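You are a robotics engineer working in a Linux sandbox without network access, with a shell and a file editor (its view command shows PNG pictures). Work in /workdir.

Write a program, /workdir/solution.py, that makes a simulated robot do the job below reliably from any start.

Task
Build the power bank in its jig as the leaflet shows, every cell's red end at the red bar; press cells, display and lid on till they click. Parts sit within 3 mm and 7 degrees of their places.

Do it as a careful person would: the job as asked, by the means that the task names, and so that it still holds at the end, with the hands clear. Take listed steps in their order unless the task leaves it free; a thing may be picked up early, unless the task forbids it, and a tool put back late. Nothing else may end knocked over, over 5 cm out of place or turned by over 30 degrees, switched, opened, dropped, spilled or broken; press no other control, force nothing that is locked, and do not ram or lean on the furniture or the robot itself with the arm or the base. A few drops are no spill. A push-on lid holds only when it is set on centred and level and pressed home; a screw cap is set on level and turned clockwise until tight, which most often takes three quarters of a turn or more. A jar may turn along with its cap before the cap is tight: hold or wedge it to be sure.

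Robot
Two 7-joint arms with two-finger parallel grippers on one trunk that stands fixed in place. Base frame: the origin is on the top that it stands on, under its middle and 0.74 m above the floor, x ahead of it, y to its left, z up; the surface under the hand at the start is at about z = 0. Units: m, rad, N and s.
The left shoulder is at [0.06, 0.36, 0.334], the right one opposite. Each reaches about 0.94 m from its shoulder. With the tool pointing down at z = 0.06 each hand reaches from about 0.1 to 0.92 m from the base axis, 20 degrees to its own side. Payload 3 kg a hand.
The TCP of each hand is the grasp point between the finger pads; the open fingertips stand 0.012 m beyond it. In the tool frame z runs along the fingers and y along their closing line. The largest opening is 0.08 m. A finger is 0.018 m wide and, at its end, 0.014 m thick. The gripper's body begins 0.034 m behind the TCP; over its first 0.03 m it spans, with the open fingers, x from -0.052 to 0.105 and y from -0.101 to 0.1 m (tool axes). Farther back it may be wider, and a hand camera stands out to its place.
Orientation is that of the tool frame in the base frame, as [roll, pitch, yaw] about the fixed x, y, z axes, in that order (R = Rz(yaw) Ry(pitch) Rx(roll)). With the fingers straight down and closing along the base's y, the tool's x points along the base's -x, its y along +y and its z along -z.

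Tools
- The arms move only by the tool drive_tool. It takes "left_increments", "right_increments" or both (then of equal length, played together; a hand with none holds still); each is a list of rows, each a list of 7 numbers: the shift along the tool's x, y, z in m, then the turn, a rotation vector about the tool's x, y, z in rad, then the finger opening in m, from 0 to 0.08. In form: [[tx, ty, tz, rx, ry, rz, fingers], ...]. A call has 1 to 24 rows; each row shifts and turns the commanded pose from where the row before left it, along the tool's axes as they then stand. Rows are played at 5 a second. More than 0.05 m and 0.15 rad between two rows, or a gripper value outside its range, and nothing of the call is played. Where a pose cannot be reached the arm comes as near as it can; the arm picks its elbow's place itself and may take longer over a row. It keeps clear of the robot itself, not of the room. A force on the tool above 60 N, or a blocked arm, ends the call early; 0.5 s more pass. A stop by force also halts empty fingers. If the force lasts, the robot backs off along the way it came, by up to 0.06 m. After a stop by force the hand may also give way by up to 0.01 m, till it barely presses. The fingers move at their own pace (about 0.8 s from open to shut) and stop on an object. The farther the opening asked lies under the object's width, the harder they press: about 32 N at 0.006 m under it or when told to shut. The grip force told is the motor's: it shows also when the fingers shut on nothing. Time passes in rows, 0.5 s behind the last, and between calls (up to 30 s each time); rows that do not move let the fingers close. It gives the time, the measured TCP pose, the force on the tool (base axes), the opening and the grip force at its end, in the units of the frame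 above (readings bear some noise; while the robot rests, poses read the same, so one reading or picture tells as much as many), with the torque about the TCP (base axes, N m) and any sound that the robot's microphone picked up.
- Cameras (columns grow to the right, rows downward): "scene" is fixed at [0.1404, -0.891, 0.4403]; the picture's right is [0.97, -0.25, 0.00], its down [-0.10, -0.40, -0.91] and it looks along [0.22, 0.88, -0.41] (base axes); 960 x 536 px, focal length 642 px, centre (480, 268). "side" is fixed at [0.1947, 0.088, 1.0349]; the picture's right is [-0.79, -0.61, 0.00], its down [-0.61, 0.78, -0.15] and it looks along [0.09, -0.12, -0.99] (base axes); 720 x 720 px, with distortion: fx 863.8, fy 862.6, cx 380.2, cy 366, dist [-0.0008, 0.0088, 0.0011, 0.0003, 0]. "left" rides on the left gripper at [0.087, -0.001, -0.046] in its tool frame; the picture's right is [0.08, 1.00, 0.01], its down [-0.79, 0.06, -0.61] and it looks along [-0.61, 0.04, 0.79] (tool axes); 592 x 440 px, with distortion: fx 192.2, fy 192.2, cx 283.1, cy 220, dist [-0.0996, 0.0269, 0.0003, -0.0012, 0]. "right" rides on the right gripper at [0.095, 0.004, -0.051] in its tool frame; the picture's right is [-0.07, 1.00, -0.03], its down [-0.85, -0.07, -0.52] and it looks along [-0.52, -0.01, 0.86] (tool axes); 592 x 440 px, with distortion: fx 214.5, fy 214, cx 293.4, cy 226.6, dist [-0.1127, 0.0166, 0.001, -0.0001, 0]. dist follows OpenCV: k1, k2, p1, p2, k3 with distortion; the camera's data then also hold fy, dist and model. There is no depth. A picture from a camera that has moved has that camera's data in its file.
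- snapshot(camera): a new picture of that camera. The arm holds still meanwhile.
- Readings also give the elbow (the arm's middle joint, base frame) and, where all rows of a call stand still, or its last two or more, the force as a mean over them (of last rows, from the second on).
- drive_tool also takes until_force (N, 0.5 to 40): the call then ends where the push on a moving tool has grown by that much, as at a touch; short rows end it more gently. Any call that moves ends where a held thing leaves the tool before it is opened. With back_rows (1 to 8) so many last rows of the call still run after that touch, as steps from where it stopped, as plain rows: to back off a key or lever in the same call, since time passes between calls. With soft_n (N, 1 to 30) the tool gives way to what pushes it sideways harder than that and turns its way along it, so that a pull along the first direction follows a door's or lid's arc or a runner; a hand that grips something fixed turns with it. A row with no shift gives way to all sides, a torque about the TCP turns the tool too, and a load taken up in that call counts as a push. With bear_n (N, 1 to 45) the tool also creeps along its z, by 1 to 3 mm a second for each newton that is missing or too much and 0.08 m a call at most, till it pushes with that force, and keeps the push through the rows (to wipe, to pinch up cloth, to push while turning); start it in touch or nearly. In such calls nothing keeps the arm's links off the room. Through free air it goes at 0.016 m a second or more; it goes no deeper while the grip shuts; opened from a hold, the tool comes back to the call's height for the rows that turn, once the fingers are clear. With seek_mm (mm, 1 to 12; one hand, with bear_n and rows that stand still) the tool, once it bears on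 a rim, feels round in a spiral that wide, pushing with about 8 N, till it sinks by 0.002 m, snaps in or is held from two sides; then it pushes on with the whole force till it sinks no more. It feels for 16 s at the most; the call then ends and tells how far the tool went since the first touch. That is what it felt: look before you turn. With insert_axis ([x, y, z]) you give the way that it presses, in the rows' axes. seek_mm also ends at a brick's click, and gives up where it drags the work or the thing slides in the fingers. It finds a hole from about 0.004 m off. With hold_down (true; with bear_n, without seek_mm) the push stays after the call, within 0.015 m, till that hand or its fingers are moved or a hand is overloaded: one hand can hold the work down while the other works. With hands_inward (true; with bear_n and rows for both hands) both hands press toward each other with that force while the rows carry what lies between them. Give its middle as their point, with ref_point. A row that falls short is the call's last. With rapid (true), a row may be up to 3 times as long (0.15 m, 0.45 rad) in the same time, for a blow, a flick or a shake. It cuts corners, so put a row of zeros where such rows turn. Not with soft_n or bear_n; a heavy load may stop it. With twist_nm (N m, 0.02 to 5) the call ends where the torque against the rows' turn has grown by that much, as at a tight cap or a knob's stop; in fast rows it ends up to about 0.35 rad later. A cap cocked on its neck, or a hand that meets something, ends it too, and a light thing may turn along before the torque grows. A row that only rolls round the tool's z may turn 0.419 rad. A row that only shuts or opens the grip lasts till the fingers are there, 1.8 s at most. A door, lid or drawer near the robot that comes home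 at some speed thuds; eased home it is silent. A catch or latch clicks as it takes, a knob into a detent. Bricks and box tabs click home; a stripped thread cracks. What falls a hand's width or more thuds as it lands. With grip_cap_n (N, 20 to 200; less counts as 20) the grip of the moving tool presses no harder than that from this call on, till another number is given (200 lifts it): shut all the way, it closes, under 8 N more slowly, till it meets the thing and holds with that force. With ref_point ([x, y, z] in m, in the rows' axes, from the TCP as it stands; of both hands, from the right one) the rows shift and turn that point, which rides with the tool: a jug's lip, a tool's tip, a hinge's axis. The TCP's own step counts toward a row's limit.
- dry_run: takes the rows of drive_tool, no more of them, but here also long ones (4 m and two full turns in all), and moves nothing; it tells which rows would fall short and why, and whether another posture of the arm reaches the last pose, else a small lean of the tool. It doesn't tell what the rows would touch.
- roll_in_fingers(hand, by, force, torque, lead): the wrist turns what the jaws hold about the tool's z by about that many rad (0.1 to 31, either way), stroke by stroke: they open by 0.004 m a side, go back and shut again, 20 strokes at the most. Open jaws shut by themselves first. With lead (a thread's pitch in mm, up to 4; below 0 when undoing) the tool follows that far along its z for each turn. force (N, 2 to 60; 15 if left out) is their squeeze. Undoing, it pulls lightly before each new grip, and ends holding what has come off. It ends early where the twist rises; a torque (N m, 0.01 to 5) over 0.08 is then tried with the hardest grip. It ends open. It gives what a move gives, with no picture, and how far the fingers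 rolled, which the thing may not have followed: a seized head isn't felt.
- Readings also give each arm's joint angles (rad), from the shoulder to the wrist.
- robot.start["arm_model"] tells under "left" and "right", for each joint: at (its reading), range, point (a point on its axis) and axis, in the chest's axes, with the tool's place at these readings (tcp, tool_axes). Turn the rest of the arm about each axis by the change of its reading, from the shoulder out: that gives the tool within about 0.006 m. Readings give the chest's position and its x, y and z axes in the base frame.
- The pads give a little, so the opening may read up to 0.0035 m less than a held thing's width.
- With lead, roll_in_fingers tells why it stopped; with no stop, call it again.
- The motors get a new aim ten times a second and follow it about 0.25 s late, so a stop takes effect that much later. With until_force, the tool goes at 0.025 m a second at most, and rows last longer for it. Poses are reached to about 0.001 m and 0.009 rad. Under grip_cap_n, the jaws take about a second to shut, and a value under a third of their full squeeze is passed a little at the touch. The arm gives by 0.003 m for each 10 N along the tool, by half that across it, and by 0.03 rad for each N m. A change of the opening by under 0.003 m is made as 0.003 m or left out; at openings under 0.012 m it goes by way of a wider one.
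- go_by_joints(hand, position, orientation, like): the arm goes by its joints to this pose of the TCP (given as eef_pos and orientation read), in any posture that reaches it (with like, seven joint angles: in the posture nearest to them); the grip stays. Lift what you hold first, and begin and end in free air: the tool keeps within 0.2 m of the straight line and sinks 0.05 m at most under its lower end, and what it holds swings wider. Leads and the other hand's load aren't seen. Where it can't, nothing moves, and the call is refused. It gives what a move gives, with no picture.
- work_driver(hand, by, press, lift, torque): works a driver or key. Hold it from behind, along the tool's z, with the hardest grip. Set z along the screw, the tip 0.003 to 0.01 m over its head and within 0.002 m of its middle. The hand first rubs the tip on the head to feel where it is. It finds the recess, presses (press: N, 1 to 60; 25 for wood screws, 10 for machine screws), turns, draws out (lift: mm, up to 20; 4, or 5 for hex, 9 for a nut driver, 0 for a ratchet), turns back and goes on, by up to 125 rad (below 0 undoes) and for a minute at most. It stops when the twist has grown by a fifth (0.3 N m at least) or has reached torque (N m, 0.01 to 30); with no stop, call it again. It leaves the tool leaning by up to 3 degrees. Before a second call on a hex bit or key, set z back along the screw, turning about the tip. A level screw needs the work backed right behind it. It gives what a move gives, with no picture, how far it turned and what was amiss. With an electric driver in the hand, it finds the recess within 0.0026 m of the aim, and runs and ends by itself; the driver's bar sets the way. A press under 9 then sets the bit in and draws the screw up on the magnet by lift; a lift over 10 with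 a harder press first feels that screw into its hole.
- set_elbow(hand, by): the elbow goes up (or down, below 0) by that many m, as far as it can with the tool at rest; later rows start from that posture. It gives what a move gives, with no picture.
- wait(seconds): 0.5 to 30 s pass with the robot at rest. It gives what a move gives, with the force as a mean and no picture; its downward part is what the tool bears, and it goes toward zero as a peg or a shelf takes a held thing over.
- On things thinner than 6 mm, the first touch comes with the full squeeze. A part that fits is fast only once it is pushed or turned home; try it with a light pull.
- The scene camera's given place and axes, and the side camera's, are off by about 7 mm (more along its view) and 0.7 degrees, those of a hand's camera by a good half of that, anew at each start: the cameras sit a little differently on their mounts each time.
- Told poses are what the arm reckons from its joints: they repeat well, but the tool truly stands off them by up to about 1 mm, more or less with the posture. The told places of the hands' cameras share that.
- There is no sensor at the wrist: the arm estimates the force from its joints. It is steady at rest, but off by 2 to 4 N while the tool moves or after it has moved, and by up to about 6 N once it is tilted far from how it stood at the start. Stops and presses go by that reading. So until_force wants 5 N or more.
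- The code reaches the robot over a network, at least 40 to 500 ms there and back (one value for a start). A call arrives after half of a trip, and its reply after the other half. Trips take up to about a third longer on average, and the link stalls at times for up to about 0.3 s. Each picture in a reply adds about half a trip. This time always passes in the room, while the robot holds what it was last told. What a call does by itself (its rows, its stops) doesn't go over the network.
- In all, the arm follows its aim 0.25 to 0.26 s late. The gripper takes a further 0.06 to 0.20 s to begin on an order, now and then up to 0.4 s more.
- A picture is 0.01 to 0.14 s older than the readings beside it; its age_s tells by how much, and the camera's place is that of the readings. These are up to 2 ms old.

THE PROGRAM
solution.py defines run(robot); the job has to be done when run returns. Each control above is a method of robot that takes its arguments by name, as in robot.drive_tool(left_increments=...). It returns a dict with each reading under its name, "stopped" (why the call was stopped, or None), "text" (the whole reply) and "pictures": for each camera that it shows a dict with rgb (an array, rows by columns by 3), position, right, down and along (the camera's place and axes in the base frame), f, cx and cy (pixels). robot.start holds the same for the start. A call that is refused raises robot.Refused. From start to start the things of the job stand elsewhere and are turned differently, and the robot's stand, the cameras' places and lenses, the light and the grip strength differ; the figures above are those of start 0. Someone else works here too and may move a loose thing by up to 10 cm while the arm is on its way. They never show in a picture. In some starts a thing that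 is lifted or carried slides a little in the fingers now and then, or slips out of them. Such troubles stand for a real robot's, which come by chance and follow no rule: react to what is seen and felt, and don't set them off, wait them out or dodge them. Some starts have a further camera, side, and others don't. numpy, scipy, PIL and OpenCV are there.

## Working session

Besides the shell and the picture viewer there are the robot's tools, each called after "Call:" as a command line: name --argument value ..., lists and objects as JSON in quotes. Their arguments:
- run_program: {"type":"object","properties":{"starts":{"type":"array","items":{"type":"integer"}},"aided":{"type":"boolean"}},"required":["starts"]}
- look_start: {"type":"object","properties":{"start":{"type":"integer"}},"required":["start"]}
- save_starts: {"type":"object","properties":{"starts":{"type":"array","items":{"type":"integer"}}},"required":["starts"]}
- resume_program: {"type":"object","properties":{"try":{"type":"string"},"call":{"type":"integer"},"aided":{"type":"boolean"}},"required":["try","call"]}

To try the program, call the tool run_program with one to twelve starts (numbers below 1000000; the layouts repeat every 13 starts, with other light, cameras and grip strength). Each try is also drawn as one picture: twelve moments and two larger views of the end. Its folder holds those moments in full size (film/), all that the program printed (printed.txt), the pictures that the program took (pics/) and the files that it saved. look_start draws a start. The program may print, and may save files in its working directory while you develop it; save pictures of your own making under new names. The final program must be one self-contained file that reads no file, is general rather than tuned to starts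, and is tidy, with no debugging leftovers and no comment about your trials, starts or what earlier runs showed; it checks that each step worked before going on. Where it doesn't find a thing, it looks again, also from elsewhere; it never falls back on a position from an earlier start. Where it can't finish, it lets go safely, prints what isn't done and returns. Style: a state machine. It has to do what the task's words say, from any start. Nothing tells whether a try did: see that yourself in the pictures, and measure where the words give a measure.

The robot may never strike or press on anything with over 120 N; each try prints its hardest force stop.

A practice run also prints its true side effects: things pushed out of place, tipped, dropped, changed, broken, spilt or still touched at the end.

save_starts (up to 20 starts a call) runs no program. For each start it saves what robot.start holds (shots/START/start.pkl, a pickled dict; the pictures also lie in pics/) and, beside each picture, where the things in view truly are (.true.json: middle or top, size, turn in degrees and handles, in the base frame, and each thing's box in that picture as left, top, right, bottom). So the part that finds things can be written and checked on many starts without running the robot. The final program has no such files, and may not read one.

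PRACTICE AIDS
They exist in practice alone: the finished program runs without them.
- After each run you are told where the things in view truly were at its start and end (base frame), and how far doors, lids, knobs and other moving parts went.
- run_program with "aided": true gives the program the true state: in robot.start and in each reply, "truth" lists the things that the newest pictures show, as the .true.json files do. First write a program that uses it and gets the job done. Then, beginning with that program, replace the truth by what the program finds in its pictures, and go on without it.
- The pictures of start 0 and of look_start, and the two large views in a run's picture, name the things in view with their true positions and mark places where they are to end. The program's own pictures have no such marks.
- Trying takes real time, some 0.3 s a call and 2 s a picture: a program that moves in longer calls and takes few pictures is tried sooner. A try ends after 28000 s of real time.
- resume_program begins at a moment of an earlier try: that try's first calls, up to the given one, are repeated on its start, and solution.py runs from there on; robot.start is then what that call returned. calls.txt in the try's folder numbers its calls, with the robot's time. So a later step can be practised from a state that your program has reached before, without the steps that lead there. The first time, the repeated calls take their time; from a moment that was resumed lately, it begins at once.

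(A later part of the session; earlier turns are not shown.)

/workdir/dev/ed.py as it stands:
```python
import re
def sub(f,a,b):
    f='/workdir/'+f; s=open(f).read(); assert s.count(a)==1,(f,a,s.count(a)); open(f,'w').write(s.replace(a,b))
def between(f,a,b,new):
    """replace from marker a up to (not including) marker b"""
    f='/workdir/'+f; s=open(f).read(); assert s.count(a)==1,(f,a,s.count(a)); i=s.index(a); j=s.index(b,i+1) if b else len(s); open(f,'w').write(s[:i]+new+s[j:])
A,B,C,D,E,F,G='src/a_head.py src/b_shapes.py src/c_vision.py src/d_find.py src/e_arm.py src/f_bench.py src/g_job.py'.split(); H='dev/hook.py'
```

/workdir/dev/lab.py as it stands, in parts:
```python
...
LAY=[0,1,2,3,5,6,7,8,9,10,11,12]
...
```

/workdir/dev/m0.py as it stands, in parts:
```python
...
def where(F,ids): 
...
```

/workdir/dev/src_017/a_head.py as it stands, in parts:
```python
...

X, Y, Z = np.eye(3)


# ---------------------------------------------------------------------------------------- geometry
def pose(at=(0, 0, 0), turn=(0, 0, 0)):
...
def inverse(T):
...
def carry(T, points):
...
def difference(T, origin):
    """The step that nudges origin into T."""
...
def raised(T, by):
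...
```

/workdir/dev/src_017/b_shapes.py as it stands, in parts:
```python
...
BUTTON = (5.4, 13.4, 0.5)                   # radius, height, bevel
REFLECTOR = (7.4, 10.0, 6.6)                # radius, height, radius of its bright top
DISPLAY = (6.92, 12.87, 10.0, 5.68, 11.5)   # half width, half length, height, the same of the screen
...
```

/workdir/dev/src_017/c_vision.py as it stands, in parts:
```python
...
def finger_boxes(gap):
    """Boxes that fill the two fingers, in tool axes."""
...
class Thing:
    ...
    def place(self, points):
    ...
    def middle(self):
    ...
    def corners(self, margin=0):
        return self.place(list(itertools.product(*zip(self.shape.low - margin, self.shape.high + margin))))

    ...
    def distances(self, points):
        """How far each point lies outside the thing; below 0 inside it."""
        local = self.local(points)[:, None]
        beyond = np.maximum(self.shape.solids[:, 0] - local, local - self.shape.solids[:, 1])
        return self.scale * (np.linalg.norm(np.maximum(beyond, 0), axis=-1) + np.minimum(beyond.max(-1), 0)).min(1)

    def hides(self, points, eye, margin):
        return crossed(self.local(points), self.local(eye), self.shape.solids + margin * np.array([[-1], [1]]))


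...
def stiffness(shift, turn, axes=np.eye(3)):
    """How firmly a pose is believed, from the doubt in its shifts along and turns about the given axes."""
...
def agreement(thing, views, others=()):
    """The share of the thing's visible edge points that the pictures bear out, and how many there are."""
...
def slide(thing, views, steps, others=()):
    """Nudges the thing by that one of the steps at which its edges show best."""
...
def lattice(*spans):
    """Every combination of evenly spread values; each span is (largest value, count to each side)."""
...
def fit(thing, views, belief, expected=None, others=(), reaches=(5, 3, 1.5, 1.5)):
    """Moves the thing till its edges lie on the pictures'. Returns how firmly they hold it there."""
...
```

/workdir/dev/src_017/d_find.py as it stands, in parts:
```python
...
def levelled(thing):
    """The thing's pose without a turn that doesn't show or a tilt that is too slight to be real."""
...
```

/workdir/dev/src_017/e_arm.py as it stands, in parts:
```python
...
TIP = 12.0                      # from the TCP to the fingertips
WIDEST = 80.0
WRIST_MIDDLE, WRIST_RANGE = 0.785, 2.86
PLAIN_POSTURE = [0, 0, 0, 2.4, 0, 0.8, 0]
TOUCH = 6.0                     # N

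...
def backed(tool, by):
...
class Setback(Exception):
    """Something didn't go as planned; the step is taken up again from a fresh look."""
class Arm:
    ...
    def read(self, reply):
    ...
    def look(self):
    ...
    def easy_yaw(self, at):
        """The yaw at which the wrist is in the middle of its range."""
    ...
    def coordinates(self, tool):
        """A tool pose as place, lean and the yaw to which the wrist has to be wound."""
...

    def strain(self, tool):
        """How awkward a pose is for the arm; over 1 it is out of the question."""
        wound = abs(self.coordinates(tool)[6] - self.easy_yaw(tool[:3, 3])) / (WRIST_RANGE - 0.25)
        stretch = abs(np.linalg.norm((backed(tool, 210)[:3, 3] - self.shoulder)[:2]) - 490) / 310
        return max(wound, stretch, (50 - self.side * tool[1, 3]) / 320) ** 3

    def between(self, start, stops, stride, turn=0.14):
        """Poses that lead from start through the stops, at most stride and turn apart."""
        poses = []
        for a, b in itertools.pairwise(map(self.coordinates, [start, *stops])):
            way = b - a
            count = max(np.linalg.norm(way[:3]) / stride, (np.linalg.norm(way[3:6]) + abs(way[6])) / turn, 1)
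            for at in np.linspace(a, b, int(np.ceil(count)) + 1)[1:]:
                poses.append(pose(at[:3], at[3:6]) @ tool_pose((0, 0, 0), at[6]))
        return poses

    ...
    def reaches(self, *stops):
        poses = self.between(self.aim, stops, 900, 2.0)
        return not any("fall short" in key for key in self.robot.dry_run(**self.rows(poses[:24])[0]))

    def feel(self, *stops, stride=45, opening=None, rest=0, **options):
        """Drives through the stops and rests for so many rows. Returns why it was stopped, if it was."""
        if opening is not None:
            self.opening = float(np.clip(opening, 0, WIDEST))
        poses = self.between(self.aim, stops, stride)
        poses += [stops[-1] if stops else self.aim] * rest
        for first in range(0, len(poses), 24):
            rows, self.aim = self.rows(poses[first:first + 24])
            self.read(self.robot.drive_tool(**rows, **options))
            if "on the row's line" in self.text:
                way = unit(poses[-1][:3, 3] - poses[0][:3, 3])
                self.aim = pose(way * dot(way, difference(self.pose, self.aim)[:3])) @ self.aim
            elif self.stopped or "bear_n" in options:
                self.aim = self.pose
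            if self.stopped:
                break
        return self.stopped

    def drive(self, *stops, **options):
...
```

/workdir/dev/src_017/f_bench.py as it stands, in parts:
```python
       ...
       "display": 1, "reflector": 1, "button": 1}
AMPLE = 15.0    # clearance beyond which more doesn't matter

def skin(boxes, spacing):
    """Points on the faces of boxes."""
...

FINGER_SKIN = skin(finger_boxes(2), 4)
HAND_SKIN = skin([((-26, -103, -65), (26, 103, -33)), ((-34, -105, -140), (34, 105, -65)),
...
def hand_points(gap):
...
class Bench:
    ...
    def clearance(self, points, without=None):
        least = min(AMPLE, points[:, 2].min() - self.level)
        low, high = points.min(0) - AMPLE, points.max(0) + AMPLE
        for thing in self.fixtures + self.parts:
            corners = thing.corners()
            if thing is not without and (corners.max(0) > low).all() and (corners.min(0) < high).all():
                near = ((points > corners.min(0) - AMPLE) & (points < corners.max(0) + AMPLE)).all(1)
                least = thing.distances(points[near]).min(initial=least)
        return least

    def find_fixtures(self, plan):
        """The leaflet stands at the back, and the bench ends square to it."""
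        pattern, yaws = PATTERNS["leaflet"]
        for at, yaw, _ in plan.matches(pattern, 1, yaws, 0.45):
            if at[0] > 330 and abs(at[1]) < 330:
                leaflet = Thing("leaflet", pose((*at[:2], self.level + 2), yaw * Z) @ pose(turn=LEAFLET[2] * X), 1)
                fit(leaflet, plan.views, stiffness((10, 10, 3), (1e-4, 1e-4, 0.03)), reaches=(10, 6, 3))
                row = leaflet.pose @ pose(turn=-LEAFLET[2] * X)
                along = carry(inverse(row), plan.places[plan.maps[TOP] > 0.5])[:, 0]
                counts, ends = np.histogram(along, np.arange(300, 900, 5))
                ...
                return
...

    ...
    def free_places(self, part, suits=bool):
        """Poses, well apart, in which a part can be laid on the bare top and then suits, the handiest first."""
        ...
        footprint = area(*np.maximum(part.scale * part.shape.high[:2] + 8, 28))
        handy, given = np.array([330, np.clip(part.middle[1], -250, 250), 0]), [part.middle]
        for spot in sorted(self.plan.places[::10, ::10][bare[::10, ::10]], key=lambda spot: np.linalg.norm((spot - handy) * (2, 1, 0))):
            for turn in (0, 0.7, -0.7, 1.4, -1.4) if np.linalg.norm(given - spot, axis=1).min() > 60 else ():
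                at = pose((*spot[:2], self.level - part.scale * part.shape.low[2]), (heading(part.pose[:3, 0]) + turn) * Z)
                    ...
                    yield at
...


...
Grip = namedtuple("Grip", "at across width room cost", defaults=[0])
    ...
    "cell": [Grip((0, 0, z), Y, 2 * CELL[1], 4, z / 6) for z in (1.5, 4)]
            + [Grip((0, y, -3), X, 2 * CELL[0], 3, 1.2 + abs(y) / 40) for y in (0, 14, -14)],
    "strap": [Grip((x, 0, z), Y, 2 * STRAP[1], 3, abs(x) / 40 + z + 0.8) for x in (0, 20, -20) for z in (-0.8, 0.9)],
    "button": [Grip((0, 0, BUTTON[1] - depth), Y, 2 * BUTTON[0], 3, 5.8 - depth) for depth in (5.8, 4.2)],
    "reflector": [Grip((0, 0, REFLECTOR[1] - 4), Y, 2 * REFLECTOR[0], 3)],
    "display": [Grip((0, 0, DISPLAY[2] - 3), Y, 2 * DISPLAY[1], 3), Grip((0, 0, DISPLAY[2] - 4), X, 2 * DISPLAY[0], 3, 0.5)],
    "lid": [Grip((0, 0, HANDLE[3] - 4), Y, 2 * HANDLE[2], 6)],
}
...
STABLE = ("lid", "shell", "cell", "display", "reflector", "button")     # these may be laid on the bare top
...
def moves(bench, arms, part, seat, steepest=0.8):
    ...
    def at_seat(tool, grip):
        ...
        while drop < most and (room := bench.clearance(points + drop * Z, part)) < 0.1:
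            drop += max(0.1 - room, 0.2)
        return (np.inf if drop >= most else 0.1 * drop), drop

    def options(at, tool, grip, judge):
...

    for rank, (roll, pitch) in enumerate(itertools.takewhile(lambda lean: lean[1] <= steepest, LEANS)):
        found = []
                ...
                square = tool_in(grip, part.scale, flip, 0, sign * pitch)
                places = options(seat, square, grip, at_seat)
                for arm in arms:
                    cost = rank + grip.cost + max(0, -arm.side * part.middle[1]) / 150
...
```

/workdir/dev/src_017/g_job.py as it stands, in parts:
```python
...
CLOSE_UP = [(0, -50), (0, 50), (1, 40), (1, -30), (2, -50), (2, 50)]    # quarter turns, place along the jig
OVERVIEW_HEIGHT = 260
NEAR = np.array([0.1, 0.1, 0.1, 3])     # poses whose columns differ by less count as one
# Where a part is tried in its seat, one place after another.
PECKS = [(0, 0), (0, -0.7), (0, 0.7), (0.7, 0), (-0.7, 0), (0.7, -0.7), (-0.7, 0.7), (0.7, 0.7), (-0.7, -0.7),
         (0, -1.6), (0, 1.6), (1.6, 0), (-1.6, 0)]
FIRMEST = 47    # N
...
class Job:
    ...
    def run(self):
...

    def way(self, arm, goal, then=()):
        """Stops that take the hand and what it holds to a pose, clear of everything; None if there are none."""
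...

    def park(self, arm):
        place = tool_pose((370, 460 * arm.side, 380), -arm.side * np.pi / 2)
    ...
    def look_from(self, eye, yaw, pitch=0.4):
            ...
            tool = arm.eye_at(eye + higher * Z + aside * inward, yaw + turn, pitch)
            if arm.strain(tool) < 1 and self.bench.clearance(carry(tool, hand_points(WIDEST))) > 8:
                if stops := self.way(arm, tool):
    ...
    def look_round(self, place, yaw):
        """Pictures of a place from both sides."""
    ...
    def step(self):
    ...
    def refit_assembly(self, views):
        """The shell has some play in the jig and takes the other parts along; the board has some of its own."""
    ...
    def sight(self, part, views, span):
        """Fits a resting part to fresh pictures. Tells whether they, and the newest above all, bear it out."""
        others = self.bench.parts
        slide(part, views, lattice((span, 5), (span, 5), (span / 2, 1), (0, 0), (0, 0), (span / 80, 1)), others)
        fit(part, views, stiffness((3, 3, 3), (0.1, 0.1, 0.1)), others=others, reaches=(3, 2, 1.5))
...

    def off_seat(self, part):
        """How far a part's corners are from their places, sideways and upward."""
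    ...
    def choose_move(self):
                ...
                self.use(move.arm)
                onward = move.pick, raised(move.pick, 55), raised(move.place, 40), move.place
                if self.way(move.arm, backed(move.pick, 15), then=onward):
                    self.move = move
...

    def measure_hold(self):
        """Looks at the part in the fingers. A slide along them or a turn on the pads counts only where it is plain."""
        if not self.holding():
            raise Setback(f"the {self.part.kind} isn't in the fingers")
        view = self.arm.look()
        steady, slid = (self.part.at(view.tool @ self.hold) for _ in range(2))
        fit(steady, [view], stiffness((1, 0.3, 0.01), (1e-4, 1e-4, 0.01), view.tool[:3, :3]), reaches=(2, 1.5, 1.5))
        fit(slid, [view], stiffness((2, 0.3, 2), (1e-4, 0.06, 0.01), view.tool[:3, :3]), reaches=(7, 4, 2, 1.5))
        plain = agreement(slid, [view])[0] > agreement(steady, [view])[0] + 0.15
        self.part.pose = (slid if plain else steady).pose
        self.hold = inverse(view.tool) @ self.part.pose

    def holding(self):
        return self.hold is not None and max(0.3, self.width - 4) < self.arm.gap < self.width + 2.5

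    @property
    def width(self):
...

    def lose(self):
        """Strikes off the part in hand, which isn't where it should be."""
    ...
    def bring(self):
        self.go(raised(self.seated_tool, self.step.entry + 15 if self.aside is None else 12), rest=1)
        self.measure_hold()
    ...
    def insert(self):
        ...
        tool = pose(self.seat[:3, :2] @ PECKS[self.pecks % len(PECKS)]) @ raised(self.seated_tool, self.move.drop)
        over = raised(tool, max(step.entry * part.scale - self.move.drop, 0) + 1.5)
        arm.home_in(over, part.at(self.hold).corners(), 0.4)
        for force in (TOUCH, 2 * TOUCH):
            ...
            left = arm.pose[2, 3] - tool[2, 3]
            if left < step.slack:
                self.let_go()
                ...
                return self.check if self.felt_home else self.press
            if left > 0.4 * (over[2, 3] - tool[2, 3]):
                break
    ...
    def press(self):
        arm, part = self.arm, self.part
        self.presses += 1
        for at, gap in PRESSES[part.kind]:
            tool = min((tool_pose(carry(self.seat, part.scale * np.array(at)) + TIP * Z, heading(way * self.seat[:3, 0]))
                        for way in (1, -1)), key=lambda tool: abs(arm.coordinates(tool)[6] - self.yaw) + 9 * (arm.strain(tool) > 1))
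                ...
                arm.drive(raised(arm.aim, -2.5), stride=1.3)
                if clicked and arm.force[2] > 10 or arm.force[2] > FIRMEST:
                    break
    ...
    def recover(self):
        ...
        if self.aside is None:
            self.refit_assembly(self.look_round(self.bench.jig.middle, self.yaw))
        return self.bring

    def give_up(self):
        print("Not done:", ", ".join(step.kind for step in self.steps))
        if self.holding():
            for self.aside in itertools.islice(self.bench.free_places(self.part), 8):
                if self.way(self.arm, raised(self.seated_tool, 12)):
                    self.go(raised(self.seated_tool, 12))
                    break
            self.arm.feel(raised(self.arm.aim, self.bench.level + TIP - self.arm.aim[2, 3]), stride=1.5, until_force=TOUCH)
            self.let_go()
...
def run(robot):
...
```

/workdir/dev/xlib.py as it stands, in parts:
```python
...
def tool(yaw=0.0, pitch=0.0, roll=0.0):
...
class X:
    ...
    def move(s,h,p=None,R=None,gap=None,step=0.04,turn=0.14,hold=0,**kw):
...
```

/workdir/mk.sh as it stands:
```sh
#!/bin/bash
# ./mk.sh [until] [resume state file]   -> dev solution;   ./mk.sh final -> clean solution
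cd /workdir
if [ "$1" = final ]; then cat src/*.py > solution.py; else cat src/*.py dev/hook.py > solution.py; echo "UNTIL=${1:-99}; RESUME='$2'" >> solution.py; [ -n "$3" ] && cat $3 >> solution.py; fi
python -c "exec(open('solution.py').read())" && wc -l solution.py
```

View /workdir/v/a.png

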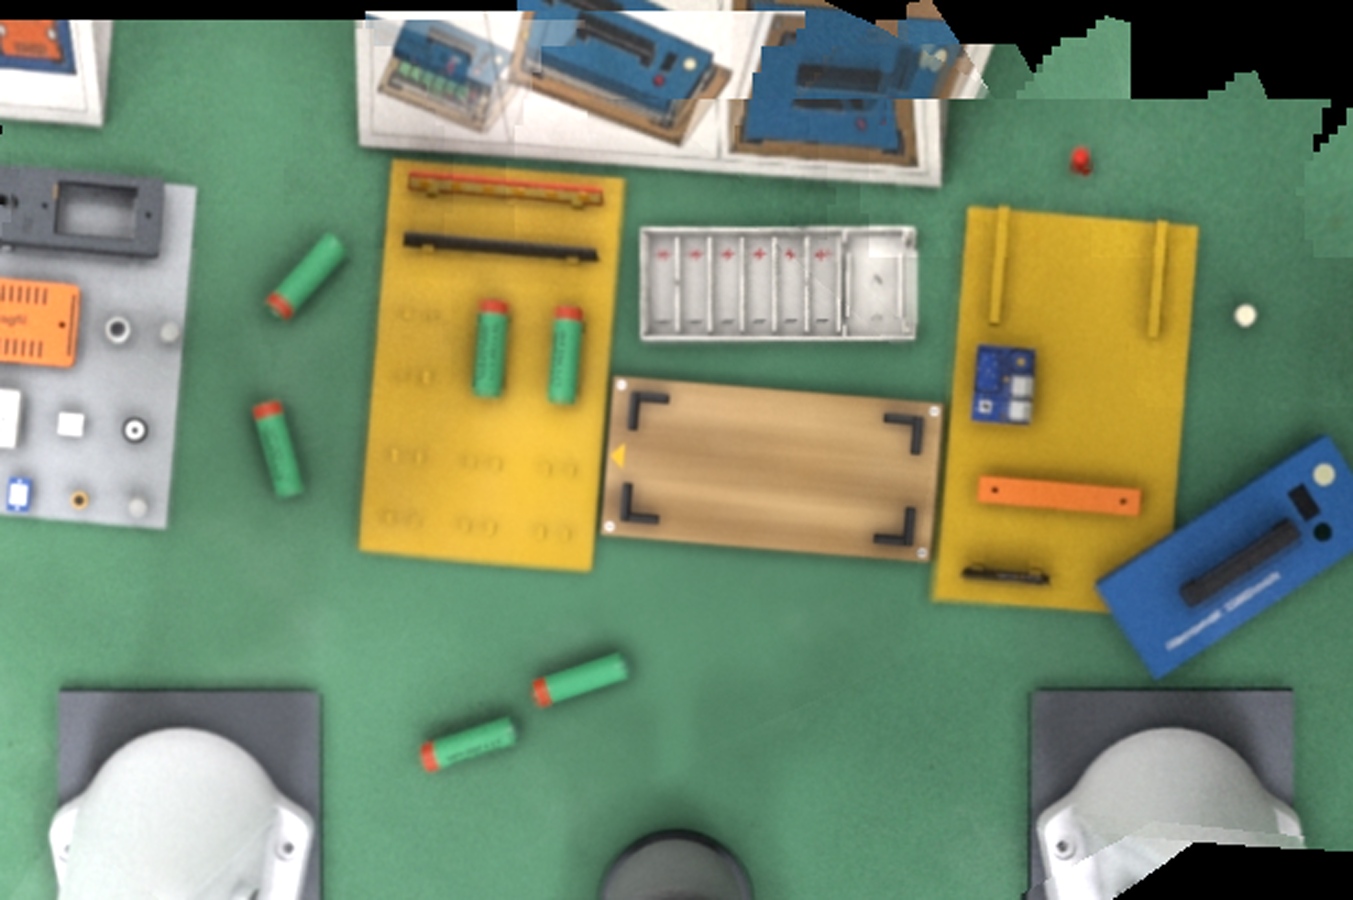

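```bash
cd /workdir
cat > /tmp/e.py <<'E'
exec(open('/workdir/dev/ed.py').read())
sub(E,'''WRIST_MIDDLE, WRIST_RANGE = 0.785, 2.86
''','''WRIST_MIDDLE, WRIST_RANGE = 0.785, 2.86
WRIST_BACK, WRIST_ASIDE = 207.0, 88.0
''')
between(E,'    def strain(self','    def between(','''    def span(self, tool):
        """How far the wrist is from the shoulder with the elbow at the top."""
        x, y, z = (backed(tool, WRIST_BACK)[:3, 3] - self.shoulder) @ tool[:3, :3]
        return np.hypot(np.hypot(x, y) - WRIST_ASIDE, z)

    def strain(self, tool):
        """How awkward a pose is for the arm; over 1 it is out of the question."""
        wound = abs(self.coordinates(tool)[6] - self.easy_yaw(tool[:3, 3])) / (WRIST_RANGE - 0.25)
        return max(wound, abs(self.span(tool) - 445) / 260, (50 - self.side * tool[1, 3]) / 320) ** 3

''')
sub(F,'FINGER_SKIN = skin(finger_boxes(2), 4)','FINGER_SKIN = np.r_[skin(finger_boxes(2)[:2], 2.7), skin(finger_boxes(2)[2:], 5)]')
sub(F,'''        handy, given = np.array([330, np.clip(part.middle[1], -250, 250), 0]), [part.middle]
        for spot in sorted(self.plan.places[::10, ::10][bare[::10, ::10]], key=lambda spot: np.linalg.norm((spot - handy) * (2, 1, 0))):
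''','''        spots, given = self.plan.places[::10, ::10][bare[::10, ::10]], [part.middle]
        cramped = sum(np.maximum(310 - np.linalg.norm(spots - foot.pose[:3, 3], axis=1), 0) for foot in self.fixtures[1:3])
        remote = np.linalg.norm((spots - (330, np.clip(part.middle[1], -250, 250), 0)) * (2, 1, 0), axis=1)
        for spot in spots[np.argsort(remote + 5 * cramped)]:
''')
sub(F,'for y in (0, 14, -14)],','for y in (0, 14, -14, 26, -26)],')
between(F,'    "button": [Grip','    "lid": [Grip','''    "button": [Grip((0, 0, BUTTON[1] - depth), Y, 2 * BUTTON[0], room, 5.8 - depth) for depth, room in ((5.8, 3), (4.2, 3), (2.6, 2))],
    "reflector": [Grip((0, 0, REFLECTOR[1] - depth), Y, 2 * REFLECTOR[0], room, 8 - 2 * depth) for depth, room in ((4, 3), (2.3, 2))],
    "display": [Grip((0, 0, DISPLAY[2] - 3), Y, 2 * DISPLAY[1], 3), Grip((0, 0, DISPLAY[2] - 4), X, 2 * DISPLAY[0], 3, 0.5),
                Grip((0, 0, DISPLAY[2] - 2), Y, 2 * DISPLAY[1], 2, 4)],
''')
between(G,'    def way(self','    def park(','''    def arc(self, start, goal, height, outward):
        """Stops from one pose to another at some height: straight up and across, or out along the fingers and round."""
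        legs = []
        for end in (start, goal):
            away = -end[:3, 2] if outward else Z
            free = pose(away / away[2] * max(0, self.bench.level + HEIGHTS[0] - end[2, 3])) @ end
            ahead = np.clip(440 - backed(free, WRIST_BACK)[0, 3], 0, outward)
            legs.append([end, free, pose((ahead, 0, max(0, self.bench.level + height - free[2, 3]))) @ free])
        return legs[0][1:] + legs[1][::-1]

    def way(self, arm, goal, then=None):
        """Stops that take the hand and what it holds to a pose, clear of everything; None if there are none."""
        points = hand_points(arm.opening)
        held = self.part if self.hold is not None and arm is self.arm else None
        if held:
            points = np.r_[points, carry(self.hold, skin(held.scale * held.shape.solids, 8))]
        for outward in (0, 170, 70):
            for height in HEIGHTS:
                stops = self.arc(arm.aim, goal, height, outward)
                needed = min(8, self.bench.clearance(carry(stops[0], points), held) - 1)
                if all(self.bench.clearance(carry(T, points), held) > needed for T in arm.between(stops[0], stops[1:-1], 30, 0.25)):
                    if arm.reaches(*stops, *([] if then is None else self.arc(goal, then, HEIGHTS[0], outward))):
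                        return stops
                    break
        return None

    def go(self, goal, arm=None, **options):
        arm = arm or self.arm
        stops = self.way(arm, goal)
        if not stops:
            raise Setback(f"the {arm.name} hand has no clear way")
        arm.drive(*stops[:-1], *arm.between(stops[-2], [goal], 8)[-5:], stride=45 if self.hold is None else 30, **options)
        if np.linalg.norm(difference(arm.pose, goal) * (1, 1, 1, 100, 100, 100)) > 5 and "out of reach" not in arm.text:
            arm.aim = arm.pose
            arm.drive(goal, **options)

''')
sub(E,'''/ turn, 1)
            for at in np.linspace(a, b, int(np.ceil(count)) + 1)[1:]:''','''/ turn)
            for at in np.linspace(a, b, int(np.ceil(count - 1e-6)) + 1)[1:]:''')
sub(E,'''        poses = self.between(self.aim, stops, 900, 2.0)
''','''        poses = self.between(self.aim, stops, 900, 2.0) or [self.aim]
''')
sub(G,'''OVERVIEW_HEIGHT = 260
''','''OVERVIEW_HEIGHT = 260
HEIGHTS = (70, 140, 230, 330)   # at which a hand may cross the bench
''')
sub(G,'if arm.strain(tool) < 1 and self.bench.clearance(carry(tool, hand_points(WIDEST))) > 8:','if arm.strain(tool) < 1 and arm.span(tool) > 215 and self.bench.clearance(carry(tool, hand_points(WIDEST))) > 8:')
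sub(G,'''                onward = move.pick, raised(move.pick, 55), raised(move.place, 40), move.place
                if self.way(move.arm, backed(move.pick, 15), then=onward):''','''                if self.way(move.arm, move.pick, then=move.place):''')
between(G,'        others = self.bench.parts\n        slide(part','    def off_seat','''        others, expected, rated = self.bench.parts, part.pose, []
        for reach, count in ((span, 5), (3.5 * span, 10)):
            part.pose = expected
            slide(part, views, lattice((reach, count), (reach, count), (span / 2, 1), (0, 0), (0, 0), (span / 80, 1)), others)
            fit(part, views, stiffness((3, 3, 3), (0.1, 0.1, 0.1)), others=others, reaches=(3, 2, 1.5))
            part.pose = levelled(part)
            fit(part, views, stiffness((3, 3, 3), (1e-4, 1e-4, 0.1)), others=others, reaches=(1.5, 1.5))
            rated.append((min(agreement(part, some, others)[0] for some in (views, views[-1:])), part.pose))
            if rated[0][0] > 0.65:
                break
        share, part.pose = rated[-1] if rated[-1][0] > rated[0][0] + 0.1 else rated[0]
        return share > 0.4

''')
between(G,'    def measure_hold','    def holding','''    def measure_hold(self):
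        """Looks at the part in the fingers. It counts as slid where that is plain to see and it has touched too soon."""
        if not self.holding():
            raise Setback(f"the {self.part.kind} isn't in the fingers")
        view = self.arm.look()
        steady, slid = (self.part.at(view.tool @ self.hold) for _ in range(2))
        axes, lever = view.tool[:3, :3], slid.pose[:3, 3] - carry(view.tool, (TIP - 3) * Z)
        fit(steady, [view], stiffness((0.4, 0.3, 0.01), (1e-4, 1e-4, 0.01), axes), reaches=(1.5, 1.5))
        slide(slid, [view], np.array([np.r_[np.cross(turn * axes[:, 1], lever) - (down + 2) * Z, turn * axes[:, 1]]
                                      for down, turn in lattice((6, 12), (min(0.2, 10 / slid.radius), 8))]))
        fit(slid, [view], stiffness((0.4, 0.3, 1), (1e-4, 0.03, 0.01), axes), reaches=(2, 1.5, 1.5))
        plain = agreement(slid, [view])[0] > max(agreement(steady, [view])[0] + 0.2, 0.45)
        self.part.pose = (slid if plain and self.pecks else steady).pose
        self.hold = inverse(view.tool) @ self.part.pose

''')
sub(G,'''    def lose(self):''','''    def choose_aside(self):
        """Picks a free place for the part in hand. Tells whether there is one."""
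        for self.aside in itertools.islice(self.bench.free_places(self.part), 8):
            if self.way(self.arm, raised(self.seated_tool, 20)):
                return True
        self.aside = None
        return False

    def lose(self):''')
sub(G,'self.step.entry + 15 if self.aside is None else 12)','self.step.entry + 15 if self.aside is None else 20)')
sub(G,'''        over = raised(tool, max(step.entry * part.scale - self.move.drop, 0) + 1.5)
''','''        depth = max(step.entry * part.scale - self.move.drop, 0) + 1.5
        over = raised(tool, depth)
''')
sub(G,'            if left < step.slack:','            if left < step.slack or left < 0.55 * depth and self.pecks > 8:')
sub(G,'if left > 0.4 * (over[2, 3] - tool[2, 3]):','if left > 0.55 * depth:')
sub(G,'''        self.presses += 1
''','''        self.presses += 1
        firmest = FIRMEST if self.presses > 1 or part.kind == "lid" else FIRMEST / 2
''')
sub(G,'or arm.force[2] > FIRMEST:','or arm.force[2] > firmest:')
sub(G,'''            self.refit_assembly(self.look_round(self.bench.jig.middle, self.yaw))
''','''            self.refit_assembly(self.look_round(self.bench.jig.middle, self.yaw))
            if self.pecks > len(PECKS) and self.part.kind in STABLE:
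                self.choose_aside()
''')
between(G,'''            for self.aside in itertools.islice(self.bench.free_places(self.part), 8):
                if self.way(self.arm, raised(self.seated_tool, 12)):''','            self.arm.feel(raised(self.arm.aim, self.bench.level','''            if self.choose_aside():
                self.go(raised(self.seated_tool, 20))
''')
E
python /tmp/e.py && ./mk.sh && cat dev/t11.py | head -30
```

```text
1970 solution.py
exec(open('lab.py').read())
g=GRIPS['button'][1]
for p in(0,.25,.5,.92,-.25):
    T=tool_in(g,.955,1,0,p); print(p,carry(T,[(-9,0,12),(9,0,12),(-52,0,-34)]).ravel())
def plan_all(k):
    b,arms=offline_bench(k); out=[]
    for st in STEPS:
        base=next(t for t in b.parts if t.kind==st.base); seat=base.pose@pose(b.scale*np.array(st.at)); W=[t for t in b.loose if t.kind==st.kind]
        if not W: out.append(st.kind+':MISSING'); continue
        for x in b.in_the_way(W[0].at(seat)):
            if x not in W: out.append(x.kind+':inway'); x.pose=pose((330,-450,x.pose[2,3]-15))
        M=[(next(moves(b,arms,t,seat),None),t) for t in W]; m,t=min(M,key=lambda e:e[0].cost if e[0] else 99)
        if m is None:
            free=pose((330,np.clip(t.middle[1],-250,250),b.level+40),heading(t.pose[:3,0])*Z); m=next(moves(b,arms,t,free,1),None)
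            out.append(f'{st.kind}:'+(f'stage {m.cost:.1f}' if m else f'NONE {t.middle.round()}'))
        elif m.cost>2: out.append(f'{st.kind}:{m.cost:.1f}')
        b.loose.remove(t); t.pose=seat; b.built.append(t)
    print(k,out)
for k in (6,2,10): plan_all(k)
```

```bash
cd /workdir && cat > /tmp/e.py <<'E'
exec(open('/workdir/dev/ed.py').read())
sub(E,"[stops[-1] if stops else self.aim] * rest","[stops[-1] if stops else self.aim] * max(rest, not poses)")
E
python /tmp/e.py && ./mk.sh && cd dev && sed -i -e '2,4d' -e 's/^for k in (6,2,10)/for k in LAY/' t11.py && time python t11.py
```

```text
1970 solution.py
Still running in the background as job /tmp/bash_jobs.1000/36369bd955b7 (pid 5468).
```

```bash
cat /tmp/bash_jobs.1000/36369bd955b7/stdout /tmp/bash_jobs.1000/36369bd955b7/stderr; cd /workdir/dev; cat > /tmp/prof.py <<'E'
import cProfile,pstats
src=open('t11.py').read().replace('for k in LAY','for k in [7]')
cProfile.run(src,'/tmp/p.out'); pstats.Stats('/tmp/p.out').sort_stats('cumtime').print_stats(22)
E
python /tmp/prof.py | cut -c1-130 | tail -28
```

```text
1970 solution.py
0 ['lid:inway', 'port plate:2.7', 'cell:3.5', 'cell:stage 2.5', 'display:NONE [ 344. -456.    4.]', 'reflector:2.3', 'lid:stage 1.3']
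1 ['port plate:11.4', 'cell:2.0', 'cell:2.2', 'cell:2.6', 'strap:NONE [ 310. -382.    7.]', 'display:3.0', 'reflector:5.0']
2 ['cell:2.2', 'cell:5.9', 'display:7.6', 'lid:stage 1.6']
3 ['cell:2.2', 'cell:3.2', 'cell:3.7', 'cell:3.9', 'display:5.9', 'reflector:2.3', 'lid:4.3']
5 ['cell:2.4', 'cell:3.6', 'cell:4.3', 'cell:6.0']
6 ['port plate:2.0', 'cell:2.5', 'cell:4.2', 'display:9.8', 'button:stage 17.9']
7 ['port plate:2.2', 'cell:2.1', 'cell:3.8', 'cell:4.2', 'display:stage 6.5']
8 ['display:inway', 'red bar:11.9', 'port plate:2.7', 'cell:2.4', 'display:NONE [ 330. -450.  -11.]', 'lid:9.7']
9 ['shell:2.3', 'cell:2.3', 'cell:2.7', 'cell:3.7', 'display:stage 10.0', 'reflector:NONE [ 401. -340.    2.]']
10 ['cell:2.0', 'cell:3.4', 'cell:stage 3.2', 'strap:2.3', 'display:6.3', 'lid:2.7']
11 ['red bar:3.6', 'cell:4.2']
12 ['port plate:8.8', 'cell:2.2', 'cell:2.6', 'cell:3.9', 'button:2.6']

real	11m59.256s
user	11m52.899s
sys	0m0.277sTraceback (most recent call last):
  File "/tmp/prof.py", line 3, in <module>
    cProfile.run(src,'/tmp/p.out'); pstats.Stats('/tmp/p.out').sort_stats('cumtime').print_stats(22)
    ~~~~~~~~~~~~^^^^^^^^^^^^^^^^^^
    return _pyprofile._Utils(Profile).run(statement, filename, sort)
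           ~~~~~~~~~~~~~~~~~~~~~~~~~~~~~~^^^^^^^^^^^^^^^^^^^^^^^^^^^
    prof.run(statement)
    ~~~~~~~~^^^^^^^^^^^
    return self.runctx(cmd, dict, dict)
           ~~~~~~~~~~~^^^^^^^^^^^^^^^^^
    exec(cmd, globals, locals)
    ~~~~^^^^^^^^^^^^^^^^^^^^^^
  File "<string>", line 1, in <module>
  File "<string>", line 2, in <module>
ModuleNotFoundError: No module named 'vlib'
```

```bash
cd /workdir/dev; cp /tmp/prof.py prof.py; python prof.py | cut -c1-130 | tail -28
```

```text
   Ordered by: cumulative time
   List reduced from 2279 to 22 due to restriction <22>

   ncalls  tottime  percall  cumtime  percall filename:lineno(function)
    391/1    0.010    0.000   72.757   72.757 {built-in method builtins.exec}
        1    0.001    0.001   72.756   72.756 <string>:1(<module>)
        1    0.002    0.002   71.618   71.618 <string>:2(plan_all)
      145    0.000    0.000   71.505    0.493 {built-in method builtins.next}
       63    0.013    0.000   71.504    1.135 /workdir/src/f_bench.py:200(moves)
      943    0.108    0.000   71.273    0.076 /workdir/src/f_bench.py:214(options)
    18613    8.872    0.000   67.398    0.004 /workdir/src/f_bench.py:44(clearance)
     1901    0.327    0.000   52.658    0.028 /workdir/src/f_bench.py:207(at_seat)
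   185174   10.088    0.000   38.327    0.000 /workdir/src/c_vision.py:141(distances)
  2647384   35.807    0.000   35.807    0.000 {method 'reduce' of 'numpy.ufunc' objects}
   779714    0.333    0.000   16.564    0.000 {method 'max' of 'numpy.ndarray' objects}
     3026    0.022    0.000   15.817    0.005 /workdir/src/f_bench.py:202(at_pick)
39209/33157    0.029    0.000   15.635    0.000 {built-in method builtins.min}
     9078    0.020    0.000   15.609    0.002 /workdir/src/f_bench.py:204(<genexpr>)
   807395    0.377    0.000    9.153    0.000 {method 'all' of 'numpy.ndarray' objects}
   824112    0.349    0.000    6.036    0.000 {method 'min' of 'numpy.ndarray' objects}
   409486    2.233    0.000    5.258    0.000 /workdir/src/c_vision.py:135(corners)
   185190    0.394    0.000    4.314    0.000 /workdir/src/c_vision.py:124(local)
```

```bash
cd /workdir && cat > /tmp/e.py <<'E'
exec(open('/workdir/dev/ed.py').read())
between(C,"        local = self.local(points)[:, None]\n","    def hides",'''        low, high = self.shape.solids.transpose(1, 2, 0)[..., None]
        local = np.ascontiguousarray(self.local(points).T)[:, None]
        beyond = np.maximum(low - local, local - high, order="C")
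        return self.scale * (np.sqrt((np.maximum(beyond, 0) ** 2).sum(0)) + np.minimum(beyond.max(0), 0)).min(0)

''')
sub(C,"        return self.place(list(itertools.product(*zip(self.shape.low - margin, self.shape.high + margin))))","        return self.place(np.where(CORNERS, self.shape.high + margin, self.shape.low - margin))")
sub(A,"X, Y, Z = np.eye(3)\n","X, Y, Z = np.eye(3)\nCORNERS = np.array(list(itertools.product((False, True), repeat=3)))\n")
sub(F,"AMPLE = 15.0    #","AMPLE = 9.5     #")
between(F,"        least = min(AMPLE, points[:, 2]","    def find_fixtures",'''        columns = np.ascontiguousarray(points.T)
        low, high = columns.min(1), columns.max(1)
        least = min(AMPLE, low[2] - self.level)
        for thing in self.fixtures + self.parts:
            corners, margin = thing.corners(), max(least, 0)
            start, end = corners.min(0) - margin, corners.max(0) + margin
            if thing is not without and (end > low).all() and (start < high).all():
                near = ((columns > start[:, None]) & (columns < end[:, None])).all(0)
                least = thing.distances(points[near]).min(initial=least) if near.any() else least
        return least

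''')
sub(F,'''    for rank, (roll, pitch) in enumerate(''','''    known = {}
    for rank, (roll, pitch) in enumerate(''')
sub(F,'''                places = options(seat, square, grip, at_seat)
''','''                places = known[square.tobytes()] = known.get(square.tobytes()) or options(seat, square, grip, at_seat)
''')
sub(F,"drop += max(0.1 - room, 0.2)","drop += max(0.1 - room, 0.2, drop / 12)")
E
python /tmp/e.py && cd dev && python prof.py | cut -c1-130 | tail -28 | head -20
```

```text
   Ordered by: cumulative time
   List reduced from 2281 to 22 due to restriction <22>

   ncalls  tottime  percall  cumtime  percall filename:lineno(function)
    391/1    0.007    0.000   22.046   22.046 {built-in method builtins.exec}
        1    0.001    0.001   22.045   22.045 <string>:1(<module>)
        1    0.002    0.002   21.372   21.372 <string>:2(plan_all)
  145/144    0.000    0.000   21.312    0.148 {built-in method builtins.next}
       63    0.013    0.000   21.310    0.338 /workdir/src/f_bench.py:202(moves)
      943    0.082    0.000   21.109    0.022 /workdir/src/f_bench.py:216(options)
    17649    4.111    0.000   17.752    0.001 /workdir/src/f_bench.py:44(clearance)
     1901    0.253    0.000   13.068    0.007 /workdir/src/f_bench.py:209(at_seat)
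    67214    3.342    0.000    6.214    0.000 /workdir/src/c_vision.py:141(distances)
     3026    0.015    0.000    5.583    0.002 /workdir/src/f_bench.py:204(at_pick)
38245/32193    0.019    0.000    5.426    0.000 {built-in method builtins.min}
     9078    0.016    0.000    5.409    0.001 /workdir/src/f_bench.py:206(<genexpr>)
   388278    1.584    0.000    3.683    0.000 /workdir/src/c_vision.py:135(corners)
  1966784    3.139    0.000    3.139    0.000 {method 'reduce' of 'numpy.ufunc' objects}
   464134    2.329    0.000    2.386    0.000 /workdir/src/a_head.py:31(carry)
    11150    0.057    0.000    2.258    0.000 /workdir/src/e_arm.py:93(strain)
```

```bash
cd /workdir && ./mk.sh
```

```text
1975 solution.py
```

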